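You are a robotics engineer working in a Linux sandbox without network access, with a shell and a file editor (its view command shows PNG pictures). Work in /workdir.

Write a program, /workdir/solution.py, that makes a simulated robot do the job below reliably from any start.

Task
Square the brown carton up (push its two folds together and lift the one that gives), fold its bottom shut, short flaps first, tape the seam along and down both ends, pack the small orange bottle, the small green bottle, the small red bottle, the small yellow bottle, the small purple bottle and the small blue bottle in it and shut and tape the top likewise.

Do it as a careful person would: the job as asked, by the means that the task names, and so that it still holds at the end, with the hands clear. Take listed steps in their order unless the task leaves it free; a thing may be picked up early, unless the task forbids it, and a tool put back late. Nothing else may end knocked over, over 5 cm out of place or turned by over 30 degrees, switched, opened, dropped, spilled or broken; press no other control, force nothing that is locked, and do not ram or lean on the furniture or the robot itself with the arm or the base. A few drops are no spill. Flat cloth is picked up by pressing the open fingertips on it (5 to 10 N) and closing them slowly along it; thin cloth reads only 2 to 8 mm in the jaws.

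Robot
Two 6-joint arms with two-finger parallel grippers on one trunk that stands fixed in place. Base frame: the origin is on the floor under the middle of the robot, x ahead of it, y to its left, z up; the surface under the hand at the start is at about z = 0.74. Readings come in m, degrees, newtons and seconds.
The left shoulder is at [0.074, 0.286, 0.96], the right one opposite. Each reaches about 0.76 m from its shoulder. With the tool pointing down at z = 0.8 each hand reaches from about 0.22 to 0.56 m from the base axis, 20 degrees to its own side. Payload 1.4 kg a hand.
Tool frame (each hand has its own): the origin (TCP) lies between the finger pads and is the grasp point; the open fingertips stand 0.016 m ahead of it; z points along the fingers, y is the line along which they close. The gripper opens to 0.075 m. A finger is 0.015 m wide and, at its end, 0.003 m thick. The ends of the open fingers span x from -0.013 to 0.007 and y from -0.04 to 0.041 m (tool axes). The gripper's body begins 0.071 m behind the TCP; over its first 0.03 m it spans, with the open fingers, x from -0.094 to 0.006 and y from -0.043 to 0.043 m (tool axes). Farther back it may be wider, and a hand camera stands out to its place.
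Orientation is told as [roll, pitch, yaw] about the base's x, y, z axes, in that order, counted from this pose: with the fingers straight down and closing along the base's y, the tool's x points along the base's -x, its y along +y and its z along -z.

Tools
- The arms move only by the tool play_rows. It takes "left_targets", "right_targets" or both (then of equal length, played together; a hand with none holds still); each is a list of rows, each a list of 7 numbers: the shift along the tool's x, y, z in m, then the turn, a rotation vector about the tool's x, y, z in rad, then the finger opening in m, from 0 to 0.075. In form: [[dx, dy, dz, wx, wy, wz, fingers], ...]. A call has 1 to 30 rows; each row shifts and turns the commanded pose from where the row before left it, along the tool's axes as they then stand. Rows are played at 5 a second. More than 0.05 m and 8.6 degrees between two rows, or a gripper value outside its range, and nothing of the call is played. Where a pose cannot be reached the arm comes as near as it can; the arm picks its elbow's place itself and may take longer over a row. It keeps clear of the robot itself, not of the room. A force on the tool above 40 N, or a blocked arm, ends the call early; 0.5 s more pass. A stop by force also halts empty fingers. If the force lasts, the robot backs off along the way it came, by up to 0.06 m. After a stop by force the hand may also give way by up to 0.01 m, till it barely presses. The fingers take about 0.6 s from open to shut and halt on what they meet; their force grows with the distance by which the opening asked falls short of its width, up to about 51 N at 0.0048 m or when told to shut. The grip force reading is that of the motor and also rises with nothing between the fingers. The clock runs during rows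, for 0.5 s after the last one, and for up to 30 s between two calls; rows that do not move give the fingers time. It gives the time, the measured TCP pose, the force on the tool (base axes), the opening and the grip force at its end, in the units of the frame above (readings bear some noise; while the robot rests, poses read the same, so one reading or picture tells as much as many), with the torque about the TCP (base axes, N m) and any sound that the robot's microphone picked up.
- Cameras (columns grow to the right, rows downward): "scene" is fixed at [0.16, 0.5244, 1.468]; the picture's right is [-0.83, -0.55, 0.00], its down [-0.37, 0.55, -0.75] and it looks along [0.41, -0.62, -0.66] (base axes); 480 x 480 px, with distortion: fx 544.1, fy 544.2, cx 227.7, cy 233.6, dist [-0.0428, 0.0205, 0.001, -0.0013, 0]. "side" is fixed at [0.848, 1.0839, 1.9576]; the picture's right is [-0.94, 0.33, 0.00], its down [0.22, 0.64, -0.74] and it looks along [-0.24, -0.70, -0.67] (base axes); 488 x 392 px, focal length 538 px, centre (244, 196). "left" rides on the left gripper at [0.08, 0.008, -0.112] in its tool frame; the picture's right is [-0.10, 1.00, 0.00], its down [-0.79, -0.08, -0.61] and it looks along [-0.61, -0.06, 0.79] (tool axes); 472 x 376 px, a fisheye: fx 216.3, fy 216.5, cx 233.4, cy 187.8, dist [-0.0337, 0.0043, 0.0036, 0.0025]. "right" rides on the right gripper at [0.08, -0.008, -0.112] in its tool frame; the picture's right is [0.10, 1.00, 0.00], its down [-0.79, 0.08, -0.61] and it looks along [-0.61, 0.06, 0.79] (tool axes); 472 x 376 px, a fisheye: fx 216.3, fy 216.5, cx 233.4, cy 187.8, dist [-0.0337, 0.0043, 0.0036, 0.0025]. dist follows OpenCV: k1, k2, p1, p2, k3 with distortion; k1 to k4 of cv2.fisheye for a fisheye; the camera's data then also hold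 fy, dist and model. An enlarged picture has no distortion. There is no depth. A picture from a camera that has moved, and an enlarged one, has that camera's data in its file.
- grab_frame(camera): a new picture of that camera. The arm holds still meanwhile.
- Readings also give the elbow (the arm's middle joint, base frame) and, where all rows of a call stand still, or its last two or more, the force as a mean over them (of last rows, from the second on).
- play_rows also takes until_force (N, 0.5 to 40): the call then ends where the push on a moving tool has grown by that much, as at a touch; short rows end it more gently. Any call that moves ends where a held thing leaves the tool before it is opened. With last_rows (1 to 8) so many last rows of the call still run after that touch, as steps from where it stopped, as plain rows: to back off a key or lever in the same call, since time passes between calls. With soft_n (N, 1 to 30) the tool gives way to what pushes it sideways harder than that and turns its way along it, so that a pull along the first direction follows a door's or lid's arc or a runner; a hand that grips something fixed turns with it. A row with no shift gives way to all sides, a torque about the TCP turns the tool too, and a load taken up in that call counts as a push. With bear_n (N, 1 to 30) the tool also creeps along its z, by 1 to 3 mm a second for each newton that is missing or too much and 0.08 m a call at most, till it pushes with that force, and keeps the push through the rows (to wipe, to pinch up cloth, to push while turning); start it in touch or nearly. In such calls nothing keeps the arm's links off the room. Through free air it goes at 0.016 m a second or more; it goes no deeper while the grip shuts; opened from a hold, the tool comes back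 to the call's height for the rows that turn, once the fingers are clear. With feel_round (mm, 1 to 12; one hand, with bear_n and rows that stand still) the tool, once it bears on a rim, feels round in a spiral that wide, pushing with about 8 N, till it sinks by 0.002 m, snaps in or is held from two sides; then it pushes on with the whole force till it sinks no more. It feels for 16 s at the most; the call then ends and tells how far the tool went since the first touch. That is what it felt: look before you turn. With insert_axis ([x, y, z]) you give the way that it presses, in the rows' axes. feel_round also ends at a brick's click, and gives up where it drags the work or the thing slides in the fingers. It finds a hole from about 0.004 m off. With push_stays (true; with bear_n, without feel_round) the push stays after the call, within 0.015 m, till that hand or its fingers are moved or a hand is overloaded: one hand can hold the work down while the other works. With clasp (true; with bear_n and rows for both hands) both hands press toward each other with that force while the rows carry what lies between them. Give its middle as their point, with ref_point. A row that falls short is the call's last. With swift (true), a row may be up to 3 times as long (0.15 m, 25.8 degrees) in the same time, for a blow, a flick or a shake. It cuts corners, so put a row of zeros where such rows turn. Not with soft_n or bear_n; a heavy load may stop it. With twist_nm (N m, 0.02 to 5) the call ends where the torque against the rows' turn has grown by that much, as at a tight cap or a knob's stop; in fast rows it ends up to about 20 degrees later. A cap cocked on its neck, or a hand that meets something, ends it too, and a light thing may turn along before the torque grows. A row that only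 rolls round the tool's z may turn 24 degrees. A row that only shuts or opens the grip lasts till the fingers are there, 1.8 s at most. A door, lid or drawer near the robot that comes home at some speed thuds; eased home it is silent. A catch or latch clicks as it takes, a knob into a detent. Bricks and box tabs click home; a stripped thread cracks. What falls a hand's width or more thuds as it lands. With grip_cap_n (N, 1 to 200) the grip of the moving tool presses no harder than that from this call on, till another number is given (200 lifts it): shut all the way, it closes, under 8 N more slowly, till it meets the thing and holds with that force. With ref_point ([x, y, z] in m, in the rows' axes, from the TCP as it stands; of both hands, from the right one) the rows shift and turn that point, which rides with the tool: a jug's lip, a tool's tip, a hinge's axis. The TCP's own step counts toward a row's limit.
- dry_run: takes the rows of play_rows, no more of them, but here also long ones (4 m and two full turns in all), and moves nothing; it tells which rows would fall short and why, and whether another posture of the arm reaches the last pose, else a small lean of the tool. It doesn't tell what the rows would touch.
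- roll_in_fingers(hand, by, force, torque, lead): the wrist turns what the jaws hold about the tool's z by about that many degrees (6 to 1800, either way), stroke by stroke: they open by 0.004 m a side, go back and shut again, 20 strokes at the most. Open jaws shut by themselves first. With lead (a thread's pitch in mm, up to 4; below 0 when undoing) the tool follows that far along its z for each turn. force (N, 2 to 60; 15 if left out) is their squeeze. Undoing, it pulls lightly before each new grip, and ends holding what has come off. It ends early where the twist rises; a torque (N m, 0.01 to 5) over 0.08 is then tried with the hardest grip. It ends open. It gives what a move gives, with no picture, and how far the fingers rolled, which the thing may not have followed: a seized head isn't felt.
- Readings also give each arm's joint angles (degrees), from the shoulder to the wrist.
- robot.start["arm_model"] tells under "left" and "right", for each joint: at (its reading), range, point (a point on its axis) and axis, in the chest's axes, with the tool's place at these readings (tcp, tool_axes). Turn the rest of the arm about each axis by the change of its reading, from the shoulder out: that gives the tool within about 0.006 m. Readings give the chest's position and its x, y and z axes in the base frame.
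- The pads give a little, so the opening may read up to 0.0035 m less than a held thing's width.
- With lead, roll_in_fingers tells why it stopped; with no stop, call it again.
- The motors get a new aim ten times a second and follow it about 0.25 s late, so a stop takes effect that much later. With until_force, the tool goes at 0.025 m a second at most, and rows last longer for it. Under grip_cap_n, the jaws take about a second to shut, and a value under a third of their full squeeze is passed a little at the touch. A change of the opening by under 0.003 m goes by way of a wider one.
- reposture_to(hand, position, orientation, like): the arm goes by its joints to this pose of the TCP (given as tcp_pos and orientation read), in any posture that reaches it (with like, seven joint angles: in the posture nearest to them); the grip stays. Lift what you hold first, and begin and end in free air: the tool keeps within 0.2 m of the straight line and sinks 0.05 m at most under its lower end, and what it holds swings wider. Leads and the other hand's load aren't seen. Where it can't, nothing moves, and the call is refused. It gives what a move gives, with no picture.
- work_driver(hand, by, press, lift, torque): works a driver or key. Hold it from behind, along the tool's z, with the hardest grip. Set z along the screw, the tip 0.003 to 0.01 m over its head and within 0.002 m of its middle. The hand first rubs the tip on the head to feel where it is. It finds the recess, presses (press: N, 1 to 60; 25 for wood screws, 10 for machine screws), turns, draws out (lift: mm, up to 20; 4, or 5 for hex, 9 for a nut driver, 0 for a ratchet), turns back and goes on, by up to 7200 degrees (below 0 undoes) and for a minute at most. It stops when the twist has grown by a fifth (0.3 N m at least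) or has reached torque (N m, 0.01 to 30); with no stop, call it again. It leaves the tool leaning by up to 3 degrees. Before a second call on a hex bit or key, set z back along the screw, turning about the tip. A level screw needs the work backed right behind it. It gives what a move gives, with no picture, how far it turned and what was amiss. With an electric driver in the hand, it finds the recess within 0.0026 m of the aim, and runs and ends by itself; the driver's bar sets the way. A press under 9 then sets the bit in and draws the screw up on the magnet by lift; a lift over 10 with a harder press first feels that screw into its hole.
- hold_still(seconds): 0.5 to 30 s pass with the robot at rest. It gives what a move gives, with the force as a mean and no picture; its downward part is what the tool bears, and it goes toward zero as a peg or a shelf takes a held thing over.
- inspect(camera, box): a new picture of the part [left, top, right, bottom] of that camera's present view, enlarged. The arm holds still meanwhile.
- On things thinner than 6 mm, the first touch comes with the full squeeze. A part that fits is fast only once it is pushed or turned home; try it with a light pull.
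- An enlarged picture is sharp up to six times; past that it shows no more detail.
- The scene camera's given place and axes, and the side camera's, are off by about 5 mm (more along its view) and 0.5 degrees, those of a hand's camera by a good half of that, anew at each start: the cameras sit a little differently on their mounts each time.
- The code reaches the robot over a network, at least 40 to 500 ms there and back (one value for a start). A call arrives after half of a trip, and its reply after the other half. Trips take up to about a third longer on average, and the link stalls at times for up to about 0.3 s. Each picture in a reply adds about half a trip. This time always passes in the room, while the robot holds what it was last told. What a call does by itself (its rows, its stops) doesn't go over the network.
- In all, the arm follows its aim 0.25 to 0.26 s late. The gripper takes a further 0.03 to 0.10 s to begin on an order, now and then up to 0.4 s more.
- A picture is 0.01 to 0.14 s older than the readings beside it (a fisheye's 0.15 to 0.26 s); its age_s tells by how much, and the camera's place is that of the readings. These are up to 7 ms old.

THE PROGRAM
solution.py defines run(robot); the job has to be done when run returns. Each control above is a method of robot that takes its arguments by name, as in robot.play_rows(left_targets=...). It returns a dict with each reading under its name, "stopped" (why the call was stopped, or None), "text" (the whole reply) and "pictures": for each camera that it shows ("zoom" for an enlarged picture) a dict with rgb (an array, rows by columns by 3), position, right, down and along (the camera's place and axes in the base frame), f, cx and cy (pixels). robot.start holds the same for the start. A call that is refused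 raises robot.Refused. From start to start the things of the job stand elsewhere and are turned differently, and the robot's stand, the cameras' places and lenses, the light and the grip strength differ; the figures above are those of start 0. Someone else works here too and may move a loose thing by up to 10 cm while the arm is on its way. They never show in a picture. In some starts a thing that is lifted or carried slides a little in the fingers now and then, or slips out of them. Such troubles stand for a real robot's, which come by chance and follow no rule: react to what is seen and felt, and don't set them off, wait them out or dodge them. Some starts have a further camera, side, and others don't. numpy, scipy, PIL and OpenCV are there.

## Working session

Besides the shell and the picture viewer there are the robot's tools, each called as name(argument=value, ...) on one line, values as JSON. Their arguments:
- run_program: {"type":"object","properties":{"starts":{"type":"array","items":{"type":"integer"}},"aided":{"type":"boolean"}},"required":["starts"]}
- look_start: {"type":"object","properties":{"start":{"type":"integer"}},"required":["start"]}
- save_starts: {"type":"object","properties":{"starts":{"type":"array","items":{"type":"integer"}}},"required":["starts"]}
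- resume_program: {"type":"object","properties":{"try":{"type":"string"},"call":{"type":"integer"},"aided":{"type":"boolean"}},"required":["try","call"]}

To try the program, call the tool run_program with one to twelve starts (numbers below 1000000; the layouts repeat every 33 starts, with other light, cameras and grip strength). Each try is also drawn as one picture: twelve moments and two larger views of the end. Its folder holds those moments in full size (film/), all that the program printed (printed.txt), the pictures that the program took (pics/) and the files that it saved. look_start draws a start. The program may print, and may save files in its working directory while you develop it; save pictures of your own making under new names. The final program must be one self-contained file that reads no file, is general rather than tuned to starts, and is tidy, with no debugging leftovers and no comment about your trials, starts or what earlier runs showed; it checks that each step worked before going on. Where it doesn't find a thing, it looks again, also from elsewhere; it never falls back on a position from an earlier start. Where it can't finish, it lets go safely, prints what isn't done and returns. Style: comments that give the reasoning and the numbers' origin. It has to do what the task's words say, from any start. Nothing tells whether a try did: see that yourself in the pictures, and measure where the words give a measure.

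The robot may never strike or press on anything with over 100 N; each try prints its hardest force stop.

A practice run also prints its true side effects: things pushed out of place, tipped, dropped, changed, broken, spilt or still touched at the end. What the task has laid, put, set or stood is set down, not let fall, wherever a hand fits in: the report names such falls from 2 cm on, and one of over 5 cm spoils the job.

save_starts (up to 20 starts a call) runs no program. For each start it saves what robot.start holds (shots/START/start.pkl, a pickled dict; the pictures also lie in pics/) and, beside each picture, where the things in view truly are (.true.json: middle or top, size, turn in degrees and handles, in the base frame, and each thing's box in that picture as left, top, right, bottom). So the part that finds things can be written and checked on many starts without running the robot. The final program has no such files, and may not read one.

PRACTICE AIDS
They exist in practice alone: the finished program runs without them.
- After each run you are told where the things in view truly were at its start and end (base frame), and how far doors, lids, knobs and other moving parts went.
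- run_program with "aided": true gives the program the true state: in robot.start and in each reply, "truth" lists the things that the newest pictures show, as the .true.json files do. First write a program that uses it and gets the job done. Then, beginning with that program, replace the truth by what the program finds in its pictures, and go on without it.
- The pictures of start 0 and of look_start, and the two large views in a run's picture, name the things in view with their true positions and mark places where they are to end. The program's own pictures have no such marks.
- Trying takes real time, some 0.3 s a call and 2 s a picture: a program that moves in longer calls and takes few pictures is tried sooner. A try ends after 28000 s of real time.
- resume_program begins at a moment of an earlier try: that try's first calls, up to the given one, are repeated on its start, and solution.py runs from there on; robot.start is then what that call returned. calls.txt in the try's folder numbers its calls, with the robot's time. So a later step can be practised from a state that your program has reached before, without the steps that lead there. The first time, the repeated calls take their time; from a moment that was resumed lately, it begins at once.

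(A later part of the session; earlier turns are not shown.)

```bash
cd /workdir; d=$(ls -dt runs/*4042* | head -1); echo $d; grep -h "th=\|Trouble\|GAVE\|CRASH\|^!!\|clasped\|rolled" $d/out.txt | sed 's/; [-0-9 ]*) F/) F/g; s/ | C \[[^]]*\]//' | cut -c1-150 | head -40
```

```text
runs/073_start4042
down th=2.0 #110 | l e(-1 0 -1) F(-0.1 0.1 3.7) w2.1 | r e(-6 -2 -3) F(-0.4 -2.4 7.2) w6.7 y-78 t0 W2
slid th=2.0 span 277 #111 | l e(-4 11 -1) F(-2.2 7.1 3.1) w1.5 | r e(-6 -2 -3) F(0.1 -1.9 8.3) w6.1 y-78 t0 W2
leant th=2.0 span 278 #112 | l e(1 2 -0) F(0.3 3.4 3.0) w2.1 | r e(-6 -1 -3) F(-0.4 -1.3 8.6) w6.7 y-78 t0 W2
a0 th=2.0 span 271 #113 | l e(3 -2 1) F(-2.1 9.8 -0.2) w1.1 | r e(-7 1 -2) F(1.3 -12.9 10.1) w6.1 y-78 t0 W2
a12 th=3.0 span 269 #114 | l e(4 -1 -3) F(-1.8 14.8 0.2) w0.8 | r e(-8 2 -2) F(2.5 -14.8 11.6) w5.1 y-79 t7 W3
a22 th=22.6 span 263 #115 | l e(-4 -3 0) F(-3.4 21.6 6.5) w0.8 | r e(-8 3 -3) F(4.4 -19.9 11.9) w4.7 y-77 t21 W23
a32 th=62.4 span 237 #116 | l e(8 -49 53) F(-1.7 6.2 6.1) w2.3 | r e(-9 4 -2) F(3.7 -19.9 16.2) w6.3 y-77 t60 W62
a52 th=66.5 span 236 #117 | l e(2 -22 18) F(-3.1 6.9 7.1) w2.1 | r e(-7 1 -2) F(1.6 -9.2 9.6) w6.3 y-78 t64 W66
a82 th=92.9 span 203 #118 | l e(-1 -13 4) F(-2.0 2.3 10.0) w2.3 | r e(-6 -0 -3) F(0.4 -4.1 9.6) w6.1 y-78 t89 W93
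a106 th=112.4 span 314 #122 | l e(-1 -10 -1) F(-1.6 0.9 4.7) w2.3 | r e(-3 4 -2) F(0.2 -0.1 0.5) w74.9 y102 t112 W112
a135 th=135.0 span 282 #123 | l e(1 -6 6) F(-1.8 1.5 4.7) w2.3 | r e(-3 4 -2) F(1.3 0.7 -0.6) w74.9 y102 t142 W135
back th=100.1 #125 | l e(6 -0 -2) F(0.9 -2.0 -0.6) w2.1 | r e(-5 3 -3) F(0.0 -0.3 -0.3) w74.9 y91 t100 W100
rest th=92.0 #130 y91 t92 W92
clasped #138 | l e(-1 -2 2) F(-1.4 5.5 2.8) w74.9 | r e(3 -2 0) F(0.9 -5.6 -1.0) w0.0 y93 t92 W92
rolled #142 | l e(-7 -1 11) F(-5.3 8.3 4.5) w75.0 | r e(7 1 21) F(2.8 -7.3 7.8) w0.0 y-145 t80 W74
square th=75.8 #147 y-77 t76 W76
Trouble: the carton does not stand square.
down th=77.7 #173 | l e(-1 -2 3) F(-0.3 1.2 7.3) w0.0 | r e(-5 -4 -3) F(-0.2 -1.0 7.5) w5.1 y-77 t78 W78
a82 th=98.3 span 189 #174 | l e(2 -18 1) F(-1.4 0.9 7.3) w0.0 | r e(-7 -2 -3) F(0.3 -4.0 9.7) w5.1 y103 t98 W98
a106 th=118.2 span 360 #178 | l e(-1 -5 -10) F(0.2 0.4 4.0) w0.0 | r e(-4 1 2) F(2.0 0.4 0.3) w74.5 y103 t118 W118
a135 th=135.0 span 321 #179 | l e(-2 -1 -3) F(0.0 0.1 3.9) w0.0 | r e(-4 1 2) F(1.2 0.1 0.0) w74.5 y103 t149 W135
back th=92.0 #181 | l e(4 -1 -3) F(1.5 -1.3 0.4) w0.0 | r e(-5 0 1) F(-0.1 0.6 -0.2) w74.5 y103 t92 W92
rest th=91.9 #186 y103 t92 W92
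clasped #198 | l e(-1 -2 1) F(-3.7 6.2 1.7) w74.7 | r e(4 -2 2) F(3.3 -5.2 -0.6) w0.0 y106 t93 W94
rolled #202 | l e(3 -5 0) F(-1.0 1.5 1.8) w74.9 | r e(-1 2 0) F(0.6 -1.4 0.9) w0.0 y130 t95 W65
square th=76.8 #207 y-66 t77 W77
Trouble: the carton does not stand square.
GAVE UP
```

```bash
cd /workdir; ls src src_067 tools; wc -l src/*; cat src/job1.py
```

```text
src:
base.py
dbg.py
devrun.py
gun.py
head.py
job1.py
job2.py
main.py
old
see.py

src_067:
base.py
dbg.py
devrun.py
gun.py
head.py
job1.py
job2.py
main.py
old
see.py

tools:
L.pkl
a.py
an.py
b.py
bt.py
c.py
cal.py
cam.py
carries.py
cases.py
dev
ed.py
ends
eyes.py
far
final
fitc.py
fl.py
folds
gaps.py
h.py
jq.py
last
lat
lay.py
looks
mk
mm
mo
mock.py
mont.py
nw
o
off.py
opt.py
ov.py
p
peek.py
pk.py
q.py
redo.py
seams
settles
show
slips
sq
strokes
sum
t.py
t2.py
tp
tr.py
trace.py
vis.py
wt.py
    560 src/base.py
    119 src/dbg.py
     32 src/devrun.py
     37 src/gun.py
      9 src/head.py
    584 src/job1.py
    685 src/job2.py
     14 src/main.py
      0 src/old
    386 src/see.py
   2426 total


def check(ok, otherwise):
    if not ok:
        raise Trouble(otherwise)


def reach(hand, p):
    return np.hypot(p[0] - 0.06, p[1] - 0.3 * SIDE[hand])


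def aimed(hand, p, lean, turn=0.0):
    return at(p, reaching(hand, p, lean, turn))


def backed(T, by):
    return T @ pose(-by * Z)


def rests(eye):
    """At rest the left arm hides as little of the carton as it can from the scene camera at eye, and the right hand overlooks the bottles."""
    sight = np.linspace(eye, apply(pose(vec(0.43, 0.01, 0), rot(Z, 25)), grid(np.linspace(-0.12, 0.12, 7), (-0.08, 0, 0.08), (0.76, 0.86, 0.92))), 120)

    def hidden(T):
        centres, radii = body("left", T, OPEN)
        return (np.linalg.norm(sight[:, :, None] - centres, axis=3) < 0.85 * radii).any((0, 2)).mean()

    left = {r + a / 1000: aimed("left", vec(0.06 + r * cosd(a), 0.3 + r * sind(a), 0.98), 15)
            for r, a in ((0.27, 68), (0.27, 77), (0.27, 85), (0.27, 100), (0.27, 115), (0.44, 85))}
    return {"left": left[min(left, key=lambda way: way + hidden(left[way]))], "right": aimed("right", vec(0.29, -0.38, 0.98), 12, 25)}


def rest(A, *hands):
    for hand in hands:
        A.travel(hand, A.rests[hand], OPEN)


def peer(A, hand, p, normal):
    """Brings a hand's camera to where it sees p ahead of its fingers, from 0.22 m and from the side that normal points to."""
    free, chance, best = A.freedom(hand, OPEN), np.random.default_rng(0), (-9, ik(hand, A.goal[hand]))
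    for _ in range(2500):
        q = best[1] + chance.normal(size=6) * chance.choice((2, 6, 20))
        T = fk(hand, q)
        d = apply(T, EYE) - p
        x, y, z = -unit(d) @ T[:3, :3]
        merit = min(unit(d) @ normal, 0.65) + 3 * min(0.15 - abs(x + 0.17), 0.55 - abs(y), z, 0) - 2 * abs(np.linalg.norm(d) - 0.22)
        if merit > best[0] and T[2, 3] > TABLE + 0.14 and free(T).min() > 0.035:
            best = merit, q
    A.travel(hand, fk(hand, best[1]), OPEN)


def overlook(A, S, hand, y, lean=20, ahead=0.0):
    """Holds the hand's camera over the table. It looks 37 degrees ahead of the fingers, so only an upright hand sees the near edge."""
    T, free = at(vec(min(S.edge + 0.08, 0.4) + 0.002 * lean + ahead, y, 0.94), tool(lean, 0, 100 * (y - 0.3 * SIDE[hand]))), A.freedom(hand, OPEN)
    places = [shifted(T, d) for d in grid((0, -ahead / 2, -ahead), SIDE[hand] * vec(0, 0.06, 0.12), (0, 0.04, 0.08))]
    A.travel(hand, max(places, key=lambda T: min(free(T).min(), 0.02)), OPEN)


def lookouts(A, S, hand, ys):
    """Yields the cameras to look with: the scene camera and the hand's, again and again from other places."""
    yield from (hand, "scene")
    for place in [*zip(ys, (3, 30, 30, 3)), *S.chance.uniform((min(ys), 5, 0.04), (max(ys), 25, 0.16), (4, 3))]:
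        overlook(A, S, hand, *place)
        yield from (hand, "scene")


def flat(S):
    """Where the lying carton is while it is flat: on the table under the middle of its lower long wall, x toward the farther fold."""
    crease = apply(S.rim @ inv(lying(S.angles[0], 0)), vec(LONG, 0, CARD))
    return at(level(crease) + TABLE * Z, axes(Z, y=-S.rim[:3, 2]), LONG * X)


def lying(square, tipped):
    """The rim of the carton's bottom end, seen from flat(), when the carton is tipped about the crease between its two lower walls."""
    return pose(vec(LONG, -HIGH / 2, CARD), rot(Y, tipped) @ rot(X, 90)) @ pose(vec(WIDE * cosd(square) - LONG, WIDE * sind(square), 0))


def lies_open(S):
    """Whether the carton lies on a wall with both its ends open."""
    return S.rim[2, 2] < 0.5 and S.angles[5] < 45


def lies_flat(S):
    return lies_open(S) and S.angles[0] < 25


def slotted(S, cam, x):
    """How plainly a picture shows dark slots between the flat carton's upper flaps, at x."""
    P = grid(x + np.linspace(-0.01, 0.01, 21), np.outer((-1, 1), np.linspace(0.07, 0.108, 8)).ravel(), 0.009)
    light, card = (sample(cam[k], project(cam, apply(flat(S), P)).reshape(21, -1, 2)) for k in ("light", "card"))
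    shown = card.mean(0) > 0.6
    across = light @ shown / (shown.sum() + 2)
    return np.median(across) - across.min()


def find_flat(A, S):
    for hand, y in (("right", -0.15), ("left", 0.15), ("right", -0.05)):
        overlook(A, S, hand, y)
        # The flat carton's layers gape by 2 degrees.
        S.rim, S.angles = pose(TABLE * Z, rot(Z, -90)) @ lying(2, 0), np.r_[2, np.zeros(8)]
        # The outline is nearly the same a quarter turn on, and quite the same half a turn on. The slots lie 0.11 m from one fold only.
        for name in (hand, "scene"):
            S.find(S.view(name))
            S.maybe += [(turned(S.rim, apply(flat(S), WIDE * X), Z, a), S.angles) for a in (0, 90)]
        with contextlib.suppress(Trouble):
            if sum(slotted(S, cam, 0.082) - slotted(S, cam, 0.028) for cam in S.look("scene", hand, shift=2, angles=np.zeros(5)).values()) > 0:
                S.rim = turned(S.rim, apply(flat(S), WIDE * X), Z, 180)
            return
        rest(A, hand)
    raise Trouble("the carton is not to be seen")


def find_gun(A, S):
    for name in lookouts(A, S, "left", (0.3, 0.4, 0.15, 0.1)):
        S.gun = gun_in(S.view(name))
        if S.gun is not None:
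            return
    raise Trouble("the tape gun is not to be seen")


def spot_bottles(S, cam):
    """Notes the bottles that a picture shows standing on the table. Away from its known place, a bottle's colour has to be plain."""
    others = gun_solids(S.gun) + ([] if lies_flat(S) else S.solids())
    found = [(cap, size, shares) for cap, size, shares in bottles_in(cam) if S.edge - 0.06 < cap[0] < S.edge + 0.45 and
             (cam.get("model") != "fisheye" or np.linalg.norm(cap - cam["position"]) < 0.42) and room((cap[None] - 0.09 * Z, 0), others) > 0.008]
    score = np.zeros((len(found), len(HUES)))
    for i, (cap, size, shares) in enumerate(found):
        for k, colour in enumerate(HUES):
            if colour in S.bottles:
                way = np.linalg.norm(cap - S.bottles[colour])
                score[i, k] = 1 + shares[k] if way < 0.035 else shares[k] * (1 - 2 * abs(size - 1)) * (way < 0.13) - 0.5
            elif colour not in S.packed and colour not in S.fallen:
                score[i, k] = shares[k] * (1 - 2 * abs(size - 1))
    seen = {list(HUES)[k]: found[i][:2] for i, k in zip(*linear_sum_assignment(score.clip(0), maximize=True)) if score[i, k] > 0.1}
    S.bottles.update({colour: level(cap) + CAP_LEVEL * Z for colour, (cap, _) in seen.items()})
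    spotted(S, "right" if cam.get("model") == "fisheye" else "scene", cam, seen)  # DBG
    return {colour: cap for colour, (cap, _) in seen.items()}


def spot_fallen(S, cams, colour, low, high, least=0.17):
    """In plain view a bottle scores 0.45 with its label up, else over 0.6; of several views, it may be hidden in most."""
    others = [[bottle_solid(cap)] for cap in S.bottles.values()] + ([] if lies_flat(S) else [S.solids()])
    score, M = lying_in(cams, colour, low, high, others)
    if score > least:
        S.fallen[colour] = M


def find_bottles(A, S):
    """Finds every bottle that is not yet packed, and stands up those that have fallen."""
    def missing():
        return [colour for colour in HUES if colour not in {**S.bottles, **S.fallen, **S.packed}]

    rest(A, "left")
    for again in range(12):
        cams = []
        for name in lookouts(A, S, "right", (-0.33, -0.28, -0.1, -0.12)):
            cams.append(S.view(name))
            spot_bottles(S, cams[-1])
            if not missing():
                break
        # A bottle that stands with its cap half hidden looks much like one that lies, so those are looked for last.
        for colour in missing():
            spot_fallen(S, cams[::2] + cams[1::6], colour, (S.edge - 0.03, -0.6, -180), (S.edge + 0.45, 0.12, 180))
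        check(not missing(), "the %s bottle is not to be seen" % " and the ".join(missing()))
        if not S.fallen:
            if again:
                rest(A, "right")
            return
        raise_bottle(A, S, min(S.fallen, key=lambda colour: reach("right", S.fallen[colour][:3, 3])), max(0.5 - 0.08 * again, 0.25))
    raise Trouble("a fallen bottle does not come up")


def survey(A, S):
    """Finds the table's edge, the flat carton, the tape gun and the six bottles."""
    A.rests = rests(np.asarray(S.picture("scene")["position"]))
    for hand in HANDS:
        # These two pictures only serve to find the camera's place on the hand.
        S.picture(hand)
        rest(A, hand)
        S.picture(hand)
    S.edge = table_edge(S.view("scene"))
    find_flat(A, S)
    overlook(A, S, "left", 0.27)
    S.edge = table_edge(S.look(*CAMERAS, angles=np.zeros(5))["scene"]) if not MOCK else S.edge
    find_gun(A, S)
    print("   gun", (S.gun[:3, 3] - TRUTH["blue tape gun"]["centre"]).round(3), round(yaw_of(S.gun) - TRUTH["blue tape gun"]["yaw"])) if "blue tape gun" in TRUTH else 0  # DBG
    # The gun lies at the left end of the job's part of the table, which is over 0.9 m wide.
    S.wall, S.site = min(S.wall, S.gun[1, 3] - 0.8), squaring_site(S)
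    find_bottles(A, S)


def work_place(S):
    """The rim's level pose while the carton stands: well on the table, and where both wrists keep 15 degrees from their limits."""
    return blend(pose(vec(0.415, 0.02, 0), rot(Z, -155)), pose(vec(0.47, -0.014, 0), rot(Z, -158)), ramp(S.edge, 0.32, 0.4))


def pressing(hand, p):
    """A fingertip on p, as upright as the reach allows."""
    return aimed(hand, p, np.interp(reach(hand, p), (0.42, 0.62), (10, 35)))


# Points all over the flat carton, seen from its middle.
SHEET = grid(np.linspace(-1, 1, 8) * (LONG + WIDE), np.linspace(-1, 1, 7) * (HIGH / 2 + FLAP), 0.01)


def at_fold(hand, p, lean, back=8):
    """A fingertip at p, in the axes of flat(). The wrist leans away from the carton and back to the robot; the fingers close across the fold."""
    return at(p, rot(Y, -SIDE[hand] * lean) @ rot(X, back) @ axes(-Z, x=-Y))


def last_lean(M):
    """The joints' margin as the left hand ends squaring a carton whose middle was at M, and how far its wrist has to lean back for that."""
    margins = {back: margin("left", M @ at_fold("left", vec(0.15, 0, 0.115), 15, back)) for back in (24, 30, 36)}
    return max(margins.values()), max(margins, key=lambda back: min(margins[back], 12))


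def elbow_room(S, M):
    """The room for squaring a carton whose middle is at M: from the gun, from the table's edge, and in the joints, at 1 mm for a degree."""
    sheet, stop = apply(M, SHEET), M @ at_fold("right", vec(0.155, 0, 0.045), 35)
    swept = [(sheet, 0)] + [body("left", M @ at_fold("left", p, lean)) for p, lean in ((vec(-0.15, 0, 0.002), 25), (vec(-0.12, 0, 0.04), 40))]
    joints = min(last_lean(M)[0], margin("right", stop))
    return min(*(room(balls, gun_solids(S.gun)) for balls in swept), sheet[:, 0].min() - S.edge + 0.045, joints / 1000)


def squaring_site(S):
    """Where the flat carton's middle is to lie: with its bottom flaps toward the robot, and as far from the bottles as the gun allows."""
    def merit(M):
        least = min(elbow_room(S, M), elbow_room(S, shifted(M, vec(0.01, 0.01, 0))), 0.012)
        return 30 * least + M[1, 3] - 0.1 * abs(M[0, 3] - 0.44) - 0.0005 * abs(yaw_of(M) + 84)

    places = grid(np.maximum(S.edge + np.arange(0.11, 0.2, 0.02), 0.38), np.arange(-0.08, 0.125, 0.01), (-94, -84, -74, -66))
    return max((pose(vec(x, y, TABLE), rot(Z, yaw)) for x, y, yaw in places), key=merit)


def drags(S):
    """The ways on which the flat carton's middle is dragged to its site, 50 degrees at a time."""
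    start, beside = flat(S) @ pose(WIDE * X), S.gun[1, 3] - 0.085
    end, turn = S.site[:3, 3], wrap(yaw_of(S.site) - yaw_of(start))
    if not lies_flat(S) or abs(turn) < 12 and np.abs(end - start[:3, 3]).max() < 0.025 and elbow_room(S, start) > min(elbow_room(S, S.site), 0.012) - 0.007:
        return []
    way, count = [], 1 + int(abs(turn) / 50)
    for s in np.linspace(0, 1, 12 * count + 1):
        M = pose(start[:3, 3] + s * (end - start[:3, 3]), rot(Z, yaw_of(start) + s * turn))
        # Its corners swing out as it turns, and have to pass the gun.
        way.append(shifted(M, -np.clip(apply(M, SHEET)[:, 1].max() - beside, 0, 0.2 * min(s, 1 - s)) * Y))
    return [way[12 * k:12 * k + 13] for k in range(count)]


def dragging(hand, way):
    spot = way[len(way) // 2][1, :3] * SIDE[hand] * 0.085 + 0.01 * Z
    return [pressing(hand, apply(M, spot)) for M in way]


def lay_ready(A, S):
    """Drags the flat carton under two fingertips to where both hands can work on it."""
    for _ in range(6):
        if not drags(S):
            return
        for hand in HANDS:
            A.travel(hand, shifted(dragging(hand, drags(S)[0])[0], 0.05 * Z), 0)
        S.look(*HANDS, angles=np.zeros(5))
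        for way in drags(S)[:1]:
            poses = {hand: dragging(hand, way) for hand in HANDS}
            A.both(*(shifted(poses[hand][0], 0.02 * Z) for hand in HANDS), speed=0.08)
            A.both(*(poses[hand][0] for hand in HANDS), (-5 * Z, -5 * Z), speed=0.015)
            # The pads grip the card twice as well as the card grips the table, which holds back with half the push.
            A.play({hand: [(b, 0, 2.5 * unit(apply(b, TIP) - apply(a, TIP) + 1e-6) - 5 * Z) for a, b in zip(p, p[1:])] for hand, p in poses.items()})
            state(A, "dragged")  # DBG
            A.ease_off(*HANDS)
            A.both(*(shifted(A.goal[hand], 0.06 * Z) for hand in HANDS), speed=0.08)
            S.rim = way[-1] @ inv(way[0]) @ S.rim
            S.look(*CAMERAS, shift=2.5, turn=12, angles=np.zeros(5))
    raise Trouble("the flat carton does not come along")


# The point of the tool that goes to the middle of a bottle's cap: the fingertips then reach just past the cap.
CAP_GRIP = vec(0, 0, 0.009)


def cap_grip(A, cap, leans):
    """The roomiest grip on a cap, as straight from the shoulder as may be. leans tells for each lean how much room counts."""
    free = A.freedom("right", 0.06)
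    grips = [(at(cap, reaching("right", cap, lean, turn), CAP_GRIP), most) for lean, most in leans.items() for turn in (0, 20, -20, 45, -45)]
    rooms = [min(most, *((free(U) * vec(1, 1, 1, 0.3)).min() for U in (T, hover(T), shifted(T, 0.02 * Z)))) for T, most in grips]
< truncated lines 377-411 >
...es.pop(colour)
        T = cap_grip(A, guess, leans)
        S.bottles[colour] = guess
        # One bottle may hide another, so each new look is from another side.
        view = backed(hover(T), 0.03 * (again % 2))
        aside = view @ pose((0, 0.05, -0.05)[again % 3] * Y)
        A.travel("right", aside if A.freedom("right", 0.07)(aside).min() > 0.015 else view, 0.07)
        cap = spot_bottles(S, S.view("right")).get(colour)
        if cap is None:
            del S.bottles[colour]
        elif np.linalg.norm(cap - guess) < 0.035 and (again or margin("right", hover(shifted(T, cap - guess))) > 4):
            hold = grip_bottle(A, S, colour, pose(vec(*cap[:2], TABLE)), backed(shifted(T, cap - guess), -deeper))
            if hold is not None:
                return hold
            deeper = min(deeper + 0.005, 0.01)
    raise Trouble("the %s bottle could not be gripped" % colour)


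def set_bottle(A, T, opening, slack=1.0):
    A.move("right", T, push=-3.5 * Z, speed=0.03)
    state(A, "down", ["right"])  # DBG
    check(A.miss("right")[2] > -slack, "the bottle does not go down")
    A.load["right"] = 0.0, NONE
    A.ease_off("right")
    A.fingers("right", opening)
    A.carry("right")


def stand_bottle(A, S, colour, foot, T):
    """Stands the held bottle on the point foot of the table, where the tool's pose T puts it."""
    A.travel("right", shifted(T, 0.025 * Z))
    A.settle("right", 0.004)
    set_bottle(A, T, 0.065)
    S.bottles[colour] = level(foot) + CAP_LEVEL * Z
    A.move("right", hover(A.goal["right"]), speed=0.08)
    if colour not in spot_bottles(S, S.view("right")):
        A.move("right", hover(A.goal["right"]), speed=0.08)
        overlook(A, S, "right", foot[1])
        del S.bottles[colour]


def busy(S):
    """Balls that cover what the carton and the right hand sweep below the height of the caps."""
    balls = [(apply(work_place(S), [vec(0, 0.05, TABLE)]), [0.158])]
    if lies_open(S):
        ways = drags(S)
        last = ways[-1][-1] if ways else flat(S) @ pose(WIDE * X)
        # As it is squared, the carton leans out 0.13 m past its right fold. Then it is stood up, with the right hand beyond it.
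        balls += [(apply(M, SHEET), np.zeros(len(SHEET))) for M in sum(ways, [last, last @ pose(0.13 * X)])]
        balls += [(apply(last, [vec(0.09, 0, 0), vec(0.27, -0.02, 0)]), [0.158, 0.06])]
        balls += [body("right", T) for way in ways for T in dragging("right", way)[::3]]
    return [np.concatenate(part) for part in zip(*balls)]


def spare(swept, p, farthest=0.565):
    """How far a bottle at p is from being in the way, or too far off to be gripped from above."""
    return min(room(swept, [bottle_solid(p)]), farthest - reach("right", p))


def free_spot(A, S, holds, turns, wide, farthest=None):
    """The best pose on the table for a bottle that needs so wide a gap to the others, and that the tool has to hold in each of holds."""
    swept, carton, free, origin = busy(S), S.solids(), A.freedom("right", 0.06), A.tip("right")

    def merit(P):
        foot = P[:3, 3]
        # A place out of the way and in easy reach is better. With farthest given, it has to be out of the way and within that reach.
        aside = np.clip(spare(swept, foot) - 0.015, min(spare(swept, foot, farthest) - 0.015, 0.006) if farthest else 0.01, 0.025)
        least = min(aside, room((foot[None], wide - ROUND), carton), *(np.linalg.norm(level(cap - foot)) - wide for cap in S.bottles.values()))
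        rooms = [(free(shifted(P @ hold, 0.025 * Z)) * vec(1, 1, 1, 0.5)).min() for hold in holds] if least > 0 else [least - 1]
        return min(least, *rooms) - 0.02 * np.linalg.norm(foot - origin)

    feet = grid(S.edge + np.arange(0.05, 0.33, 0.015), np.arange(S.wall + 0.08, 0, 0.015), TABLE)
    best = max((pose(p, rot(Z, bearing("right", p) + turn - atan2d(*holds[0][1::-1, 2]))) for p in feet for turn in turns), key=merit)
    print("   spot", origin.round(3), best[:3, 3].round(3), round(merit(best), 3), ik("right", best @ holds[0]).round())  # DBG
    return best


def make_room(A, S):
    """Stands those bottles aside that are in the way. Those that stand too far off are fetched once the carton stands and leaves more room."""
    swept, farthest, early = busy(S), 0.8 if lies_open(S) else 0.565, S.angles[1:].max() < 45 and not S.failures
    for _ in range(9):
        amiss = [colour for colour, cap in S.bottles.items() if spare(swept, cap, farthest) < (0.02 if early and colour not in S.moved else 0.004)]
        if not amiss:
            return
        colour = min(amiss, key=lambda c: reach("right", S.bottles[c]))
        hold = take_bottle(A, S, colour, dict.fromkeys((20, 30, 40, 50, 60), 0.02))
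        P = free_spot(A, S, [hold], (0, 30, -30), 0.055, farthest)
        stand_bottle(A, S, colour, P[:3, 3], P @ hold)
        S.moved.append(colour)
        if colour not in S.bottles:
            find_bottles(A, S)
    raise Trouble("there is no room for the bottles")


def body_grip(lean, flip, aside=0):
    """The tool's pose on a lying bottle's body, with the wrist leaning toward the cap. Leaning aside adds reach, till a finger meets the table."""
    return at(vec(-0.008, 0, ROUND + abs(aside) / 7000), rot(X, aside) @ rot(Y, lean) @ rot(Z, flip) @ DOWN, 0.005 * Z)


def raise_bottle(A, S, colour, least):
    """Stands a fallen bottle up. That takes a grip from the cap's side; where the arm does not get there, it first lays the bottle better."""
    guess, free = S.fallen.pop(colour), A.freedom("right", 0.06)

    def over(T):
        return shifted(backed(T, 0.06), 0.08 * Z)

    def merit(grip):
        T = guess @ body_grip(*grip)
        return min(0.012, *((free(U) * vec(1, 1, 1, 0.5)).min() for U in (shifted(T, 0.005 * Z), hover(T), over(T)))) + 0.007 * (grip[0] > 30)

    lean, flip, aside = best = max(grid((45, 36, 56, 15, -5, -20, -35, -50), (0, 180), (0, 14, -14, 26, -26)), key=merit)
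    print("   raise", colour, best, round(merit(best), 3), ik("right", guess @ body_grip(*best)).round())  # DBG
    grip, S.fallen[colour], near = body_grip(lean, flip, aside), guess, np.r_[guess[:2, 3], yaw_of(guess)]
    check(merit(best) > -0.025, "the hand does not get to the fallen %s bottle" % colour)
    A.travel("right", over(guess @ grip), 0.06 if aside else 0.07)
    del S.fallen[colour]
    cam = S.view("right")
    if colour not in spot_bottles(S, cam):
        spot_fallen(S, [cam, cam, S.view("scene")], colour, near - (0.04, 0.04, 35), near + (0.04, 0.04, 35), least)
    if colour not in S.fallen or (gap(S.fallen[colour], guess) > vec(0.025, 15)).any():
        return
    M, turns = S.fallen.pop(colour), (0, 40, -40, 70, -70, 95, -95)
    laid = None if lean > 30 else free_spot(A, S, [grip, body_grip(45, 180), over(body_grip(45, 180))], turns, 0.09) @ grip
    hold = grip_bottle(A, S, colour, M @ pose(vec(-TALL / 2, 0, ROUND), rot(Y, 90)), M @ grip)
    if hold is None:
        return
    if laid is None:
        P = free_spot(A, S, [hold], turns, 0.07)
        stand_bottle(A, S, colour, P[:3, 3], P @ hold)
    else:
        A.travel("right", shifted(laid, 0.025 * Z))
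        set_bottle(A, laid, 0.06)
        A.move("right", hover(A.goal["right"]), speed=0.05)
        S.fallen[colour] = laid @ inv(grip)


class Squaring:
    """Pushes the lying carton's two folds together and lifts the left one, which is the one that gives.

    The right fingertip stands on the table as a stop for the right fold. The left one takes its fold round the lower crease,
    so the carton comes to lie on a short wall. The angle a tells how far round that fold is.
    """

    def __init__(self, S):
        self.S, self.A, self.first, self.frame, self.slid = S, S.arms, S.angles[0], flat(S), NONE
        self.back = last_lean(self.frame @ pose(WIDE * X))[1]
        # A carton that is half open already lies on its short wall, and is pushed by the wall on top.
        self.start = self.first if S.rim[2, 0] < -0.5 else 0.0
        # The push has a lever of only 2 mm, and loses it unless it meets each fold between its two layers, 3.5 and 7.3 mm over the table.
        # So each hand leans with its outer finger on the table, and the opening sets the height of the inner one. Each new try varies that.
        self.openings = [(0.0025, 0.007), (0.001, 0.006), (0.0035, 0.008), (0.001, 0.008)][S.failures % 4]

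    def left(self, a, off=0.002, lean=1.0):
        p = vec(LONG - 2 * LONG * cosd(a), 0, 2 * LONG * sind(a) + off) + (vec(0.025, 0, 0.005) if self.start else self.slid * ramp(a, self.first + 30, 0))
        return at_fold("left", p, lean * np.interp(a, (0, 10, 30, 60, 90, 135), (25, 28, 49, 30, 20, 15)), np.interp(a, (40, 135), (8, self.back)))

    def right(self, a):
        # A right fold that stands off the table has to slide down the finger first, so that leans less till then.
        lean = 35 if self.start else 35 - 17 * ramp(self.first, 5, 12) * ramp(a, self.first + 25, self.first + 5)
        return at_fold("right", vec(LONG + 2 * WIDE + 0.003, 0, 0.004), lean)

    def beside(self, up, out):
        poses = self.left(self.start, lean=bool(self.start)), self.right(self.start)
        return [flat(self.S) @ shifted(T, vec(-SIDE[hand] * out, 0, up)) for hand, T in zip(HANDS, poses)]

    def push(self, a):
        """The flat carton gives at about 20 N, and after that it takes 0.5 N m. Up to square, the push points at the right fold."""
        size = np.interp(a, (0, 10, 24, 32, 38, 52, 90, 110, 135), (13, 17, 25, 28, 18, 12, 11, 7, 5.5))
        slope = max(np.interp(a, (0, 6, 32, 60, 82, 110, 135), (15, 3, 17, 41, 68, 80, 93)), 48 if self.start else 0)
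        return min(size, np.interp(self.first, (4, 20), (28, 12))) * self.frame[:3, :3] @ vec(cosd(slope), 0, -sind(slope))

    def play(self, angles, shares=1.0, hands=HANDS):
        A, S, pushes = self.A, self.S, [share * self.push(a) for a, share in np.broadcast(angles, shares)]
        paths = {"left": [(self.frame @ self.left(a), self.openings[0], push) for a, push in zip(angles, pushes)],
                 "right": [(self.frame @ self.right(a), self.openings[1], -0.8 * level(push) - (4.5 + 0.28 * np.linalg.norm(push)) * Z)
                           for a, push in zip(angles, pushes)]}
        S.rim, S.angles[0] = self.frame @ lying(max(angles[-1], self.first), angles[-1]), max(angles[-1], self.first)
        A.play({hand: paths[hand] for hand in hands}, 18.5)
        state(A, "a%d th=%.1f span %.0f" % (angles[-1], skew(), 1000 * self.span()))  # DBG
        # A fingertip that has slipped off runs ahead of its place by 3 to 6 mm for each newton of its push.
        check(-A.miss("left") @ unit(pushes[-1]) < 0.01 + 0.0012 * np.linalg.norm(pushes[-1]), "the left fingertip has slipped off its fold")
        along = self.frame[:3, 1]
        A.trim["left"] = np.clip((A.trim["left"] + 0.5 * A.miss("left")) @ along, -0.02, 0.02) * along

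    def span(self):
        return np.linalg.norm(self.A.tip("left") - self.A.tip("right"))

    def lift(self, begin, end, count, hands=HANDS):
        if end > self.start:
            self.play(np.linspace(max(begin, self.start), end, count + 1)[1:], hands=hands)

    def come(self):
        A, S = self.A, self.S
        for hand, T, opening in zip(HANDS, self.beside(0.04 + 0.001 * (self.first - self.start), 0.018), self.openings):
            A.travel(hand, T, opening)
        S.look(*CAMERAS, angles=np.zeros(5))
        check(gap(flat(S), self.frame)[0] < 0.02, "the carton has been moved")
        A.both(*self.beside(0.013, 0.011), speed=0.06)
        for hand in HANDS:
            A.settle(hand, 0.003)
        A.both(*self.beside(0, 0.011), (-2 * Z, -6 * Z), speed=0.012)
        state(A, "down th=%.1f" % skew())  # DBG
        self.frame = flat(S) @ pose(0.011 * X)
        S.maybe = [(self.frame @ lying(a, a * (a > 46)), np.r_[a, np.zeros(8)]) for a in (2, 14, 26, 38, 52, 64, 76, 90)]

    def close_in(self):
        """Slides the carton up to the stop, slowly, for it is stiff. The finger is upright for that: leaning, it would jam or ride over the fold."""
        A, inward = self.A, self.frame[:3, 0]
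        A.move("left", shifted(A.goal["left"], (0.029 + 0.0008 * self.first) * inward), push=4 * inward - 3 * Z, speed=0.01)
        state(A, "slid th=%.1f span %.0f" % (skew(), 1000 * self.span()))  # DBG
        self.slid = apply(inv(self.frame), A.tip("left") + 0.002 * Z) - apply(self.left(0), TIP)
        A.move("left", self.frame @ self.left(0), push=2.5 * inward - 2.5 * Z, spin=15)
        state(A, "leant th=%.1f span %.0f" % (skew(), 1000 * self.span()))  # DBG
        self.play(np.zeros(8), np.linspace(0.3, 1, 8))

    def open(self):
        """Lifts the fold till the carton is square. By 52 degrees the folds are 0.026 m closer together, if the carton has given."""
        span = self.span()
        for part in ((0, 12, 8), (12, 22, 6), (22, 32, 8), (32, 52, 10)):
            self.lift(*part)
        if self.first < 10 and self.span() > span - 0.013 and not MOCK:
            self.play(np.linspace(50, 0, 20), 0.4)
            raise Trouble("the carton's folds have not given")
        self.lift(52, 82, 10)

    def overbend(self):
        """Held 45 degrees past square for 20 s, the folds spring back to square. The right hand has to make way for that."""
        A, outward = self.A, self.frame[:3, 0]
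        A.ease_off("right")
        A.move("right", shifted(A.goal["right"], 0.025 * outward + 0.06 * Z))
        rest(A, "right")
        for part in ((82, 106, 8), (106, 135, 9)):
            self.lift(*part, ["left"])
        A.robot.hold_still(seconds=20)
        A.play({"left": [(self.frame @ self.left(131 - 45 * s, 0.002 + 0.008 * s ** 3), A.grip["left"], (4 * s * s - 4) * rot(self.frame[:3, 1], 20 - 20 * s) @ Z)
                         for s in np.linspace(0, 1, 14)]})
        state(A, "back th=%.1f" % skew())  # DBG
        self.S.rim, self.S.angles[0] = self.frame @ lying(90, 90), 90
        A.ease_off("left")
        A.move("left", shifted(A.goal["left"], 0.04 * Z - 0.04 * outward), speed=0.06)

    def run(self):
        self.come()
        if not self.start:
            self.close_in()
        self.open()
        self.overbend()


def square_up(A, S):
    """Opens the flat carton into a square tube, and stands that up with its bottom end on top."""
    if not lies_open(S) and S.angles[0] < 83:
        clasp(A, S, 0.05, -90, 3.5)
    if lies_open(S) and S.angles[0] < 84:
        S.site = squaring_site(S) if S.failures else S.site
        make_room(A, S)
        lay_ready(A, S)
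        mark(A, "1ready")  # DBG
        Squaring(S).run()
        S.look(*CAMERAS, angles=(4, 0, 0, 0, 0))
        state(A, "rest th=%.1f" % skew(), [])  # DBG
        check(S.angles[0] > 84, "the carton has sprung back")
    if lies_open(S):
        clasp(A, S, 0.05, 90, 3.5)
    state(A, "square th=%.1f" % skew(), [])  # DBG
    check(not lies_open(S) and 83 < S.angles[0] < 100, "the carton does not stand square")wc: src/old: Is a directory
```

```bash
cd /workdir; sed -n 1,260p src/job2.py
```

```text
# The gun as balls, and the two grips on its handle. Only the second leaves the wrist room for the whole stroke.
GUN_BALLS = np.array([(*p, 0.031) for p in ROLL + ring(0.027, n=6)] + [(0.1, -0.025, 0, 0.028)] +
                     [(0.138, -0.045, z, 0.016) for z in (-0.014, 0.014)] + [(x, -0.018, 0, 0.017) for x in (-0.05, -0.08, -0.11, -0.14)])
CARRY_GRIP = at(vec(-0.052, -0.018, -0.018), rot(Y, -25) @ DOWN)
WORK_GRIP = at(vec(-0.047, -0.018, -0.018), rot(Z, 180) @ DOWN)
# The gun's weight, as the arm reads it, and its roller's radius.
GUN_WEIGHT, ROLLER_ROUND = 4.3, 0.012


def gun_balls(grip):
    return np.c_[apply(inv(grip), GUN_BALLS[:, :3]), GUN_BALLS[:, 3]]


def gun_stand(S):
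    """Where the gun lies ready: at the table's edge, turned so far that the wrist gets round to the working grip."""
    p = vec(max(S.edge + 0.035, 0.31), min(0.27, S.gun_home[1, 3] - 0.045), TABLE + GUN_HEIGHT)
    return at(p, rot(Z, bearing("left", p) + 72), level(WORK_GRIP[:3, 3]))


def take_gun(A, S, grip):
    """Lifts the gun by its handle. For the working grip it returns where the roll was in the hand before that."""
    for _ in range(5):
        guess = S.gun
        A.travel("left", shifted(guess @ grip, 0.1 * Z), 0.06)
        S.gun = gun_in(S.view("left"))
        if S.gun is None:
            S.gun = guess
            find_gun(A, S)
        elif (gap(S.gun, guess) < vec(0.025, 12)).all():
            T = S.gun @ grip
            print("   gun", (S.gun[:3, 3] - TRUTH["blue tape gun"]["centre"]).round(3), round(yaw_of(S.gun) - TRUTH["blue tape gun"]["yaw"])) if not MOCK else 0  # DBG
            A.move("left", backed(T, 0.045), speed=0.08)
            A.settle("left")
            A.move("left", T, speed=0.06)
            A.settle("left")
            if 0.019 < A.fingers("left", 0) < 0.026 or MOCK:
                S.gun, S.gun_home, S.taken["left"] = None, S.gun if S.gun_home is None else S.gun_home, (S.gun, grip)
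                A.carry("left", gun_balls(grip), weight=GUN_WEIGHT, middle=apply(inv(grip), 0.02 * X))
                seat = roll_in(S.view("left"), A.read("left") @ inv(grip)) if grip is WORK_GRIP else None
                A.move("left", shifted(T, 0.03 * Z), speed=0.06)
                state(A, "lifted", ["left"])  # DBG
                return seat
            A.fingers("left", 0.06)
    raise Trouble("the tape gun could not be gripped")


def put_gun(A, S, G, grip):
    """Lays the gun down at G, and lets go only once the table bears it."""
    A.point["left"] = TIP
    A.travel("left", shifted(G @ grip, 0.025 * Z))
    A.settle("left", 0.003)
    A.move("left", G @ grip, push=-GUN_WEIGHT * Z, speed=0.03)
    A.carry("left")
    A.push["left"] = NONE
    A.ease_off("left")
    A.fingers("left", 0.06)
    state(A, "put", ["left"])  # DBG
    S.gun = G
    A.move("left", [backed(G @ grip, 0.05), shifted(backed(G @ grip, 0.05), 0.05 * Z)], speed=0.08)
    find_gun(A, S)


def ready_gun(A, S):
    if S.gun_home is None or (gap(S.gun, gun_stand(S)) > vec(0.03, 10)).any():
        take_gun(A, S, CARRY_GRIP)
        put_gun(A, S, gun_stand(S), CARRY_GRIP)


def return_gun(A, S):
    take_gun(A, S, CARRY_GRIP)
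    put_gun(A, S, S.gun_home, CARRY_GRIP)
    check((gap(S.gun, S.gun_home) < vec(0.025, 15)).all(), "the tape gun is not back in its place")
    rest(A, *HANDS)


def facing(flap, angle):
    return OUT[flap] * cosd(angle) + Z * sind(angle)


def flap_point(flap, angle, along, depth, off):
    """A point at off over a flap's outer face, seen from the rim."""
    hinge = LONG * OUT[flap] - CARD * Z + along * Y if flap < RIGHT else WIDE * OUT[flap] + along * X
    return hinge + depth * facing(flap, angle + 90) + (CARD + off) * facing(flap, angle)


class Fold:
    """A fingertip's work on one flap. lean gives the tool's axes, seen from the rim, for each angle of the flap."""

    def __init__(self, S, hand, flap, along, depth, lean, finger=0.0):
        self.S, self.A, self.hand, self.other = S, S.arms, hand, HANDS[hand == "left"]
        self.flap, self.aim, self.spot, self.lean, self.finger = flap, vec(along, depth), vec(along, depth), lean, finger
        self.opening, self.rest = min(2 * abs(finger), OPEN), 0.0

    def corner(self, angle):
        return TIP + vec(-0.005 * np.tanh(4 * facing(self.flap, angle) @ self.lean(angle)[:, 0]), self.finger, 0)

    def place(self, angle, off=0.0):
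        return self.S.rim @ at(flap_point(self.flap, angle, *self.spot, off), self.lean(angle), self.corner(angle))

    def force(self, angle, brace):
        moment = (SHORT_CREASE if self.flap < RIGHT else LONG_CREASE) * np.clip(0.3 + (angle - self.rest) / (20 + self.rest / 2), 0, 1)
        # A push that slants downward helps to keep the carton in its place. With no hand to brace it, it has to be nearly plumb.
        way = np.clip(angle + (15 if self.flap < RIGHT else 25), 0 if brace else 76, 90)
        return -moment / max(self.spot[1], 0.028) / cosd(way - angle) * self.S.rim[:3, :3] @ facing(self.flap, way)

    def touching(self):
        """Where the fingertip is on the flap, and the flap's angle that follows from it."""
        p = apply(inv(self.S.rim) @ self.A.read(self.hand), self.corner(self.S.angles[self.flap])) - flap_point(self.flap, 0, 0, 0, -CARD)
        depth = np.hypot(p @ OUT[self.flap], p[2])
        return vec(p[1] if self.flap < RIGHT else p[0], depth), atan2d(-p @ OUT[self.flap], p[2]) + np.degrees(CARD / depth)

    def come(self, *cameras):
        self.spot = self.aim
        self.A.travel(self.hand, shifted(self.place(self.S.angles[self.flap], 0.028), 0.01 * Z), self.opening)
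        self.S.look(self.hand, *cameras, shift=1, turn=4)

    def land(self, weight, brace):
        A, self.rest = self.A, self.S.angles[self.flap]
        A.move(self.hand, [self.place(self.rest, off) for off in (0.016, 0.006)], speed=0.06)
        A.settle(self.hand)
        state(A, "ready %d" % self.flap)  # DBG
        A.play({self.hand: A.path(self.hand, self.place(self.rest), push=self.force(self.rest, brace)),
                self.other: A.path(self.other, push=-weight * Z - brace * level(self.force(self.rest, brace)))})

    def bend(self, least, end, weight=0.0, brace=0.0):
        """Bends the flap to end, or till it stalls past least. The other hand bears down with weight, and meets the share brace of the sideways push."""
        A, S, angle, stalls, lead, more = self.A, self.S, self.S.angles[self.flap], 0, 0.0, 1.0
        if not A.push[self.hand].any():
            self.land(weight, brace)
        # Under this load the wrists' play lets the flap stay up to 25 degrees behind the readings, so the hand looks after each part of the arc.
        for _ in range(8):
            angles = np.linspace(angle, min(angle + 28, end + 3), 7)[2:]
            pushes = [more * self.force(a - 30 * (more - 1), brace) for a in angles]
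            A.play({self.hand: [(self.place(a - lead), self.opening, push) for a, push in zip(angles, pushes)],
                    self.other: [(A.goal[self.other], A.grip[self.other], -weight * Z - brace * level(push)) for push in pushes]})
            S.angles[self.flap] = np.clip(self.touching()[1], angle - 10, angle + 45)
            S.look(self.hand, shift=0.7, turn=3, angles=np.where(np.arange(5) == self.flap, 8, 2))
            spot, angle = self.touching()
            state(A, "fold %.0f %.0f %s" % (angles[-1], angle, (spot * 1000).round()))  # DBG
            check(0.018 < spot[1] < FLAP + 0.004 and abs(angle - angles[-1]) < 45, "the fingertip has slid off its place on the flap")
            self.spot, S.angles[self.flap] = spot + np.clip(self.aim - spot, -0.003, 0.003), angle
            stalls, lead = stalls + 1 if angle < angles[0] else 0, max(lead + 0.7 * (angle - angles[-1]), 0)
            # A flap that lags gets a harder push, turned back toward its face so that the fingertip keeps its hold.
            more = np.clip(more + (angles[-1] - angle - 6) / 60, 1, 1.5)
            if angle > end - 4 or stalls >= (1 if angle > least else 3):
                break
        check(angle > least, "the flap does not go down")
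        return abs(spot[1] - self.aim[1])

    def release(self):
        """Follows the flap up till it has sprung back, to a good half of its angle, and lifts off."""
        angle, push = self.S.angles[self.flap], self.A.push[self.hand]
        self.S.angles[self.flap] = 0.55 * angle
        self.A.play({self.hand: [(self.place(angle * (0.5 + s / 2)), self.opening, s * s * push) for s in np.linspace(0.9, 0, 9)]})
        self.A.move(self.hand, shifted(self.place(angle / 2, 0.012), 0.008 * Z), speed=0.06)

    def shut(self, weight, brace):
        """Bends the flap flat with an open hand, whose other finger has to land on the opposite flap."""
        for _ in range(4):
            if self.bend(82, 92, weight, brace) < 0.008:
                return
            self.release()
            self.come()
        raise Trouble("the fingers do not come down on both flaps")


def from_left(lean):
    """The tool's axes, seen from the rim, when it leans to the left with its camera on that side."""
    return rot(X, lean) @ axes(-Z, x=-Y)


def pinch(A, S, hand, grip, opening):
    """Goes along the fingers to a flap and grips it. grip() gives the tool's pose from what is known of the carton."""
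    for _ in range(4):
        guess = grip()
        A.travel(hand, backed(guess, 0.02 + opening), opening)
        S.look("scene", hand)
        if gap(grip(), guess)[0] < 0.03:
            A.move(hand, backed(grip(), 0.04), speed=0.08)
            A.settle(hand, 0.003)
            A.move(hand, grip(), speed=0.06)
            A.settle(hand, 0.003)
            if 0.001 < A.fingers(hand, 0) < 0.005 or MOCK:
                state(A, "pinched", [hand])  # DBG
                return
            A.fingers(hand, opening)
            A.move(hand, backed(grip(), 0.05), speed=0.08)
    raise Trouble("the %s hand has missed the flap" % hand)


def spread(A, S, hand, flap):
    """Bends a long flap so far out that it springs back to upright."""
    def grip(angle):
        return S.rim @ at(flap_point(flap, angle, 0, 0.038, -CARD / 2), rot(X, SIDE[hand] * (8 - angle)) @ rot(Y, 35) @ axes(-Z, x=X))

    pinch(A, S, hand, lambda: grip(S.angles[flap]), 0.04)
    A.move(hand, [grip(angle) for angle in (0, -8, -16, -24)], push=-3 * Z, speed=0.03)
    A.move(hand, [grip(-14), grip(-5)], speed=0.03)
    S.angles[flap] = -5
    A.fingers(hand, 0.04)
    A.move(hand, backed(grip(-5), 0.05), speed=0.08)
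    S.look("scene", hand, shift=1, turn=4)
    state(A, "spread")  # DBG
    rest(A, hand)


def fold_short(A, S):
    """Folds the short flaps in, and leaves one finger of the left hand standing on each."""
    # A long flap that leans in by 5 degrees locks the upright short ones. After a failed try, a lesser lean is suspect too.
    for hand, flap in zip(HANDS, (LEFT, RIGHT)):
        if S.angles[flap] > 4.5 - 4 * S.failures and S.angles[[NEAR, FAR]].min() < 15:
            spread(A, S, hand, flap)
    far = Fold(S, "left", FAR, -0.012, 0.043, lambda a: rot(Y, 8 - a / 11) @ from_left(32), 0.0375)
    near = Fold(S, "right", NEAR, 0.026, 0.031, lambda a: rot(Z, 160) @ tool(54 - a / 25, a / 30 - 22, 108), -0.0385)
    # An upright flap takes ten times the force that slides the carton, so the left hand holds the far end meanwhile.
    anchored = S.angles[FAR] < 25
    if anchored:
        pinch(A, S, "left", lambda: S.rim @ at(flap_point(FAR, S.angles[FAR], 0.008, 0.02, -CARD / 2), far.lean(0)), 0.06)
    near.come("scene")
    near.bend(78, 92, 0, float(anchored))
    if anchored:
        A.fingers("left", OPEN)
        A.move("left", far.place(S.angles[FAR], 0.018), speed=0.08)
        S.look("left", shift=0.7, turn=4)
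    else:
        far.come()
    far.shut(5, 0.8)
    back = S.rim[:3, 0]
    A.both(None, [shifted(A.goal["right"], d) for d in (0.01 * Z + 0.008 * back, 0.035 * Z + 0.066 * back)], (-7 * Z, NONE))


def right_fold(S):
    """A fingertip grips only within 38 degrees of a face's normal, so it comes upright as its flap goes down."""
    def lean(a):
        return rot(Z, 160) @ tool(8 - a / 20, np.interp(a, (0, 50, 88), (-54, -50, -27)), np.interp(a, (50, 88), (-40, 7)))

    return Fold(S, "right", RIGHT, 0.013, 0.045, lean)


def cover(A, S, right):
    """Bends the right long flap so far over the short ones that it keeps them down, and takes the left hand out from under it."""
    # Short flaps that stand above the rim wedge the long one; fingers that are deeper than 0.015 m are in its way.
    for _ in range(4):
        S.angles[[NEAR, FAR]] = 97
        S.look("left", shift=0.7, turn=3, angles=(2, 6, 6, 2, 2))
        high = A.tip("left")[2] - S.rim[2, 3] + 0.006
        state(A, "sunk %.0f" % (high * 1000), ["left"])  # DBG
        if abs(high) < 0.004:
            break
        A.move("left", shifted(A.goal["left"], -np.clip(1.3 * high, -0.006, 0.006) * Z), push=-7 * Z, speed=0.01)
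    right.come()
    right.bend(33, 48, 7, 0.9)
    A.both(None, right.place(S.angles[RIGHT]), (-6 * Z, 0.8 * right.force(48, 0)))
    A.move("left", backed(A.goal["left"], 0.09), speed=0.08)


def straddle(S):
    """Brings the open right hand over the far end of the seam."""
```

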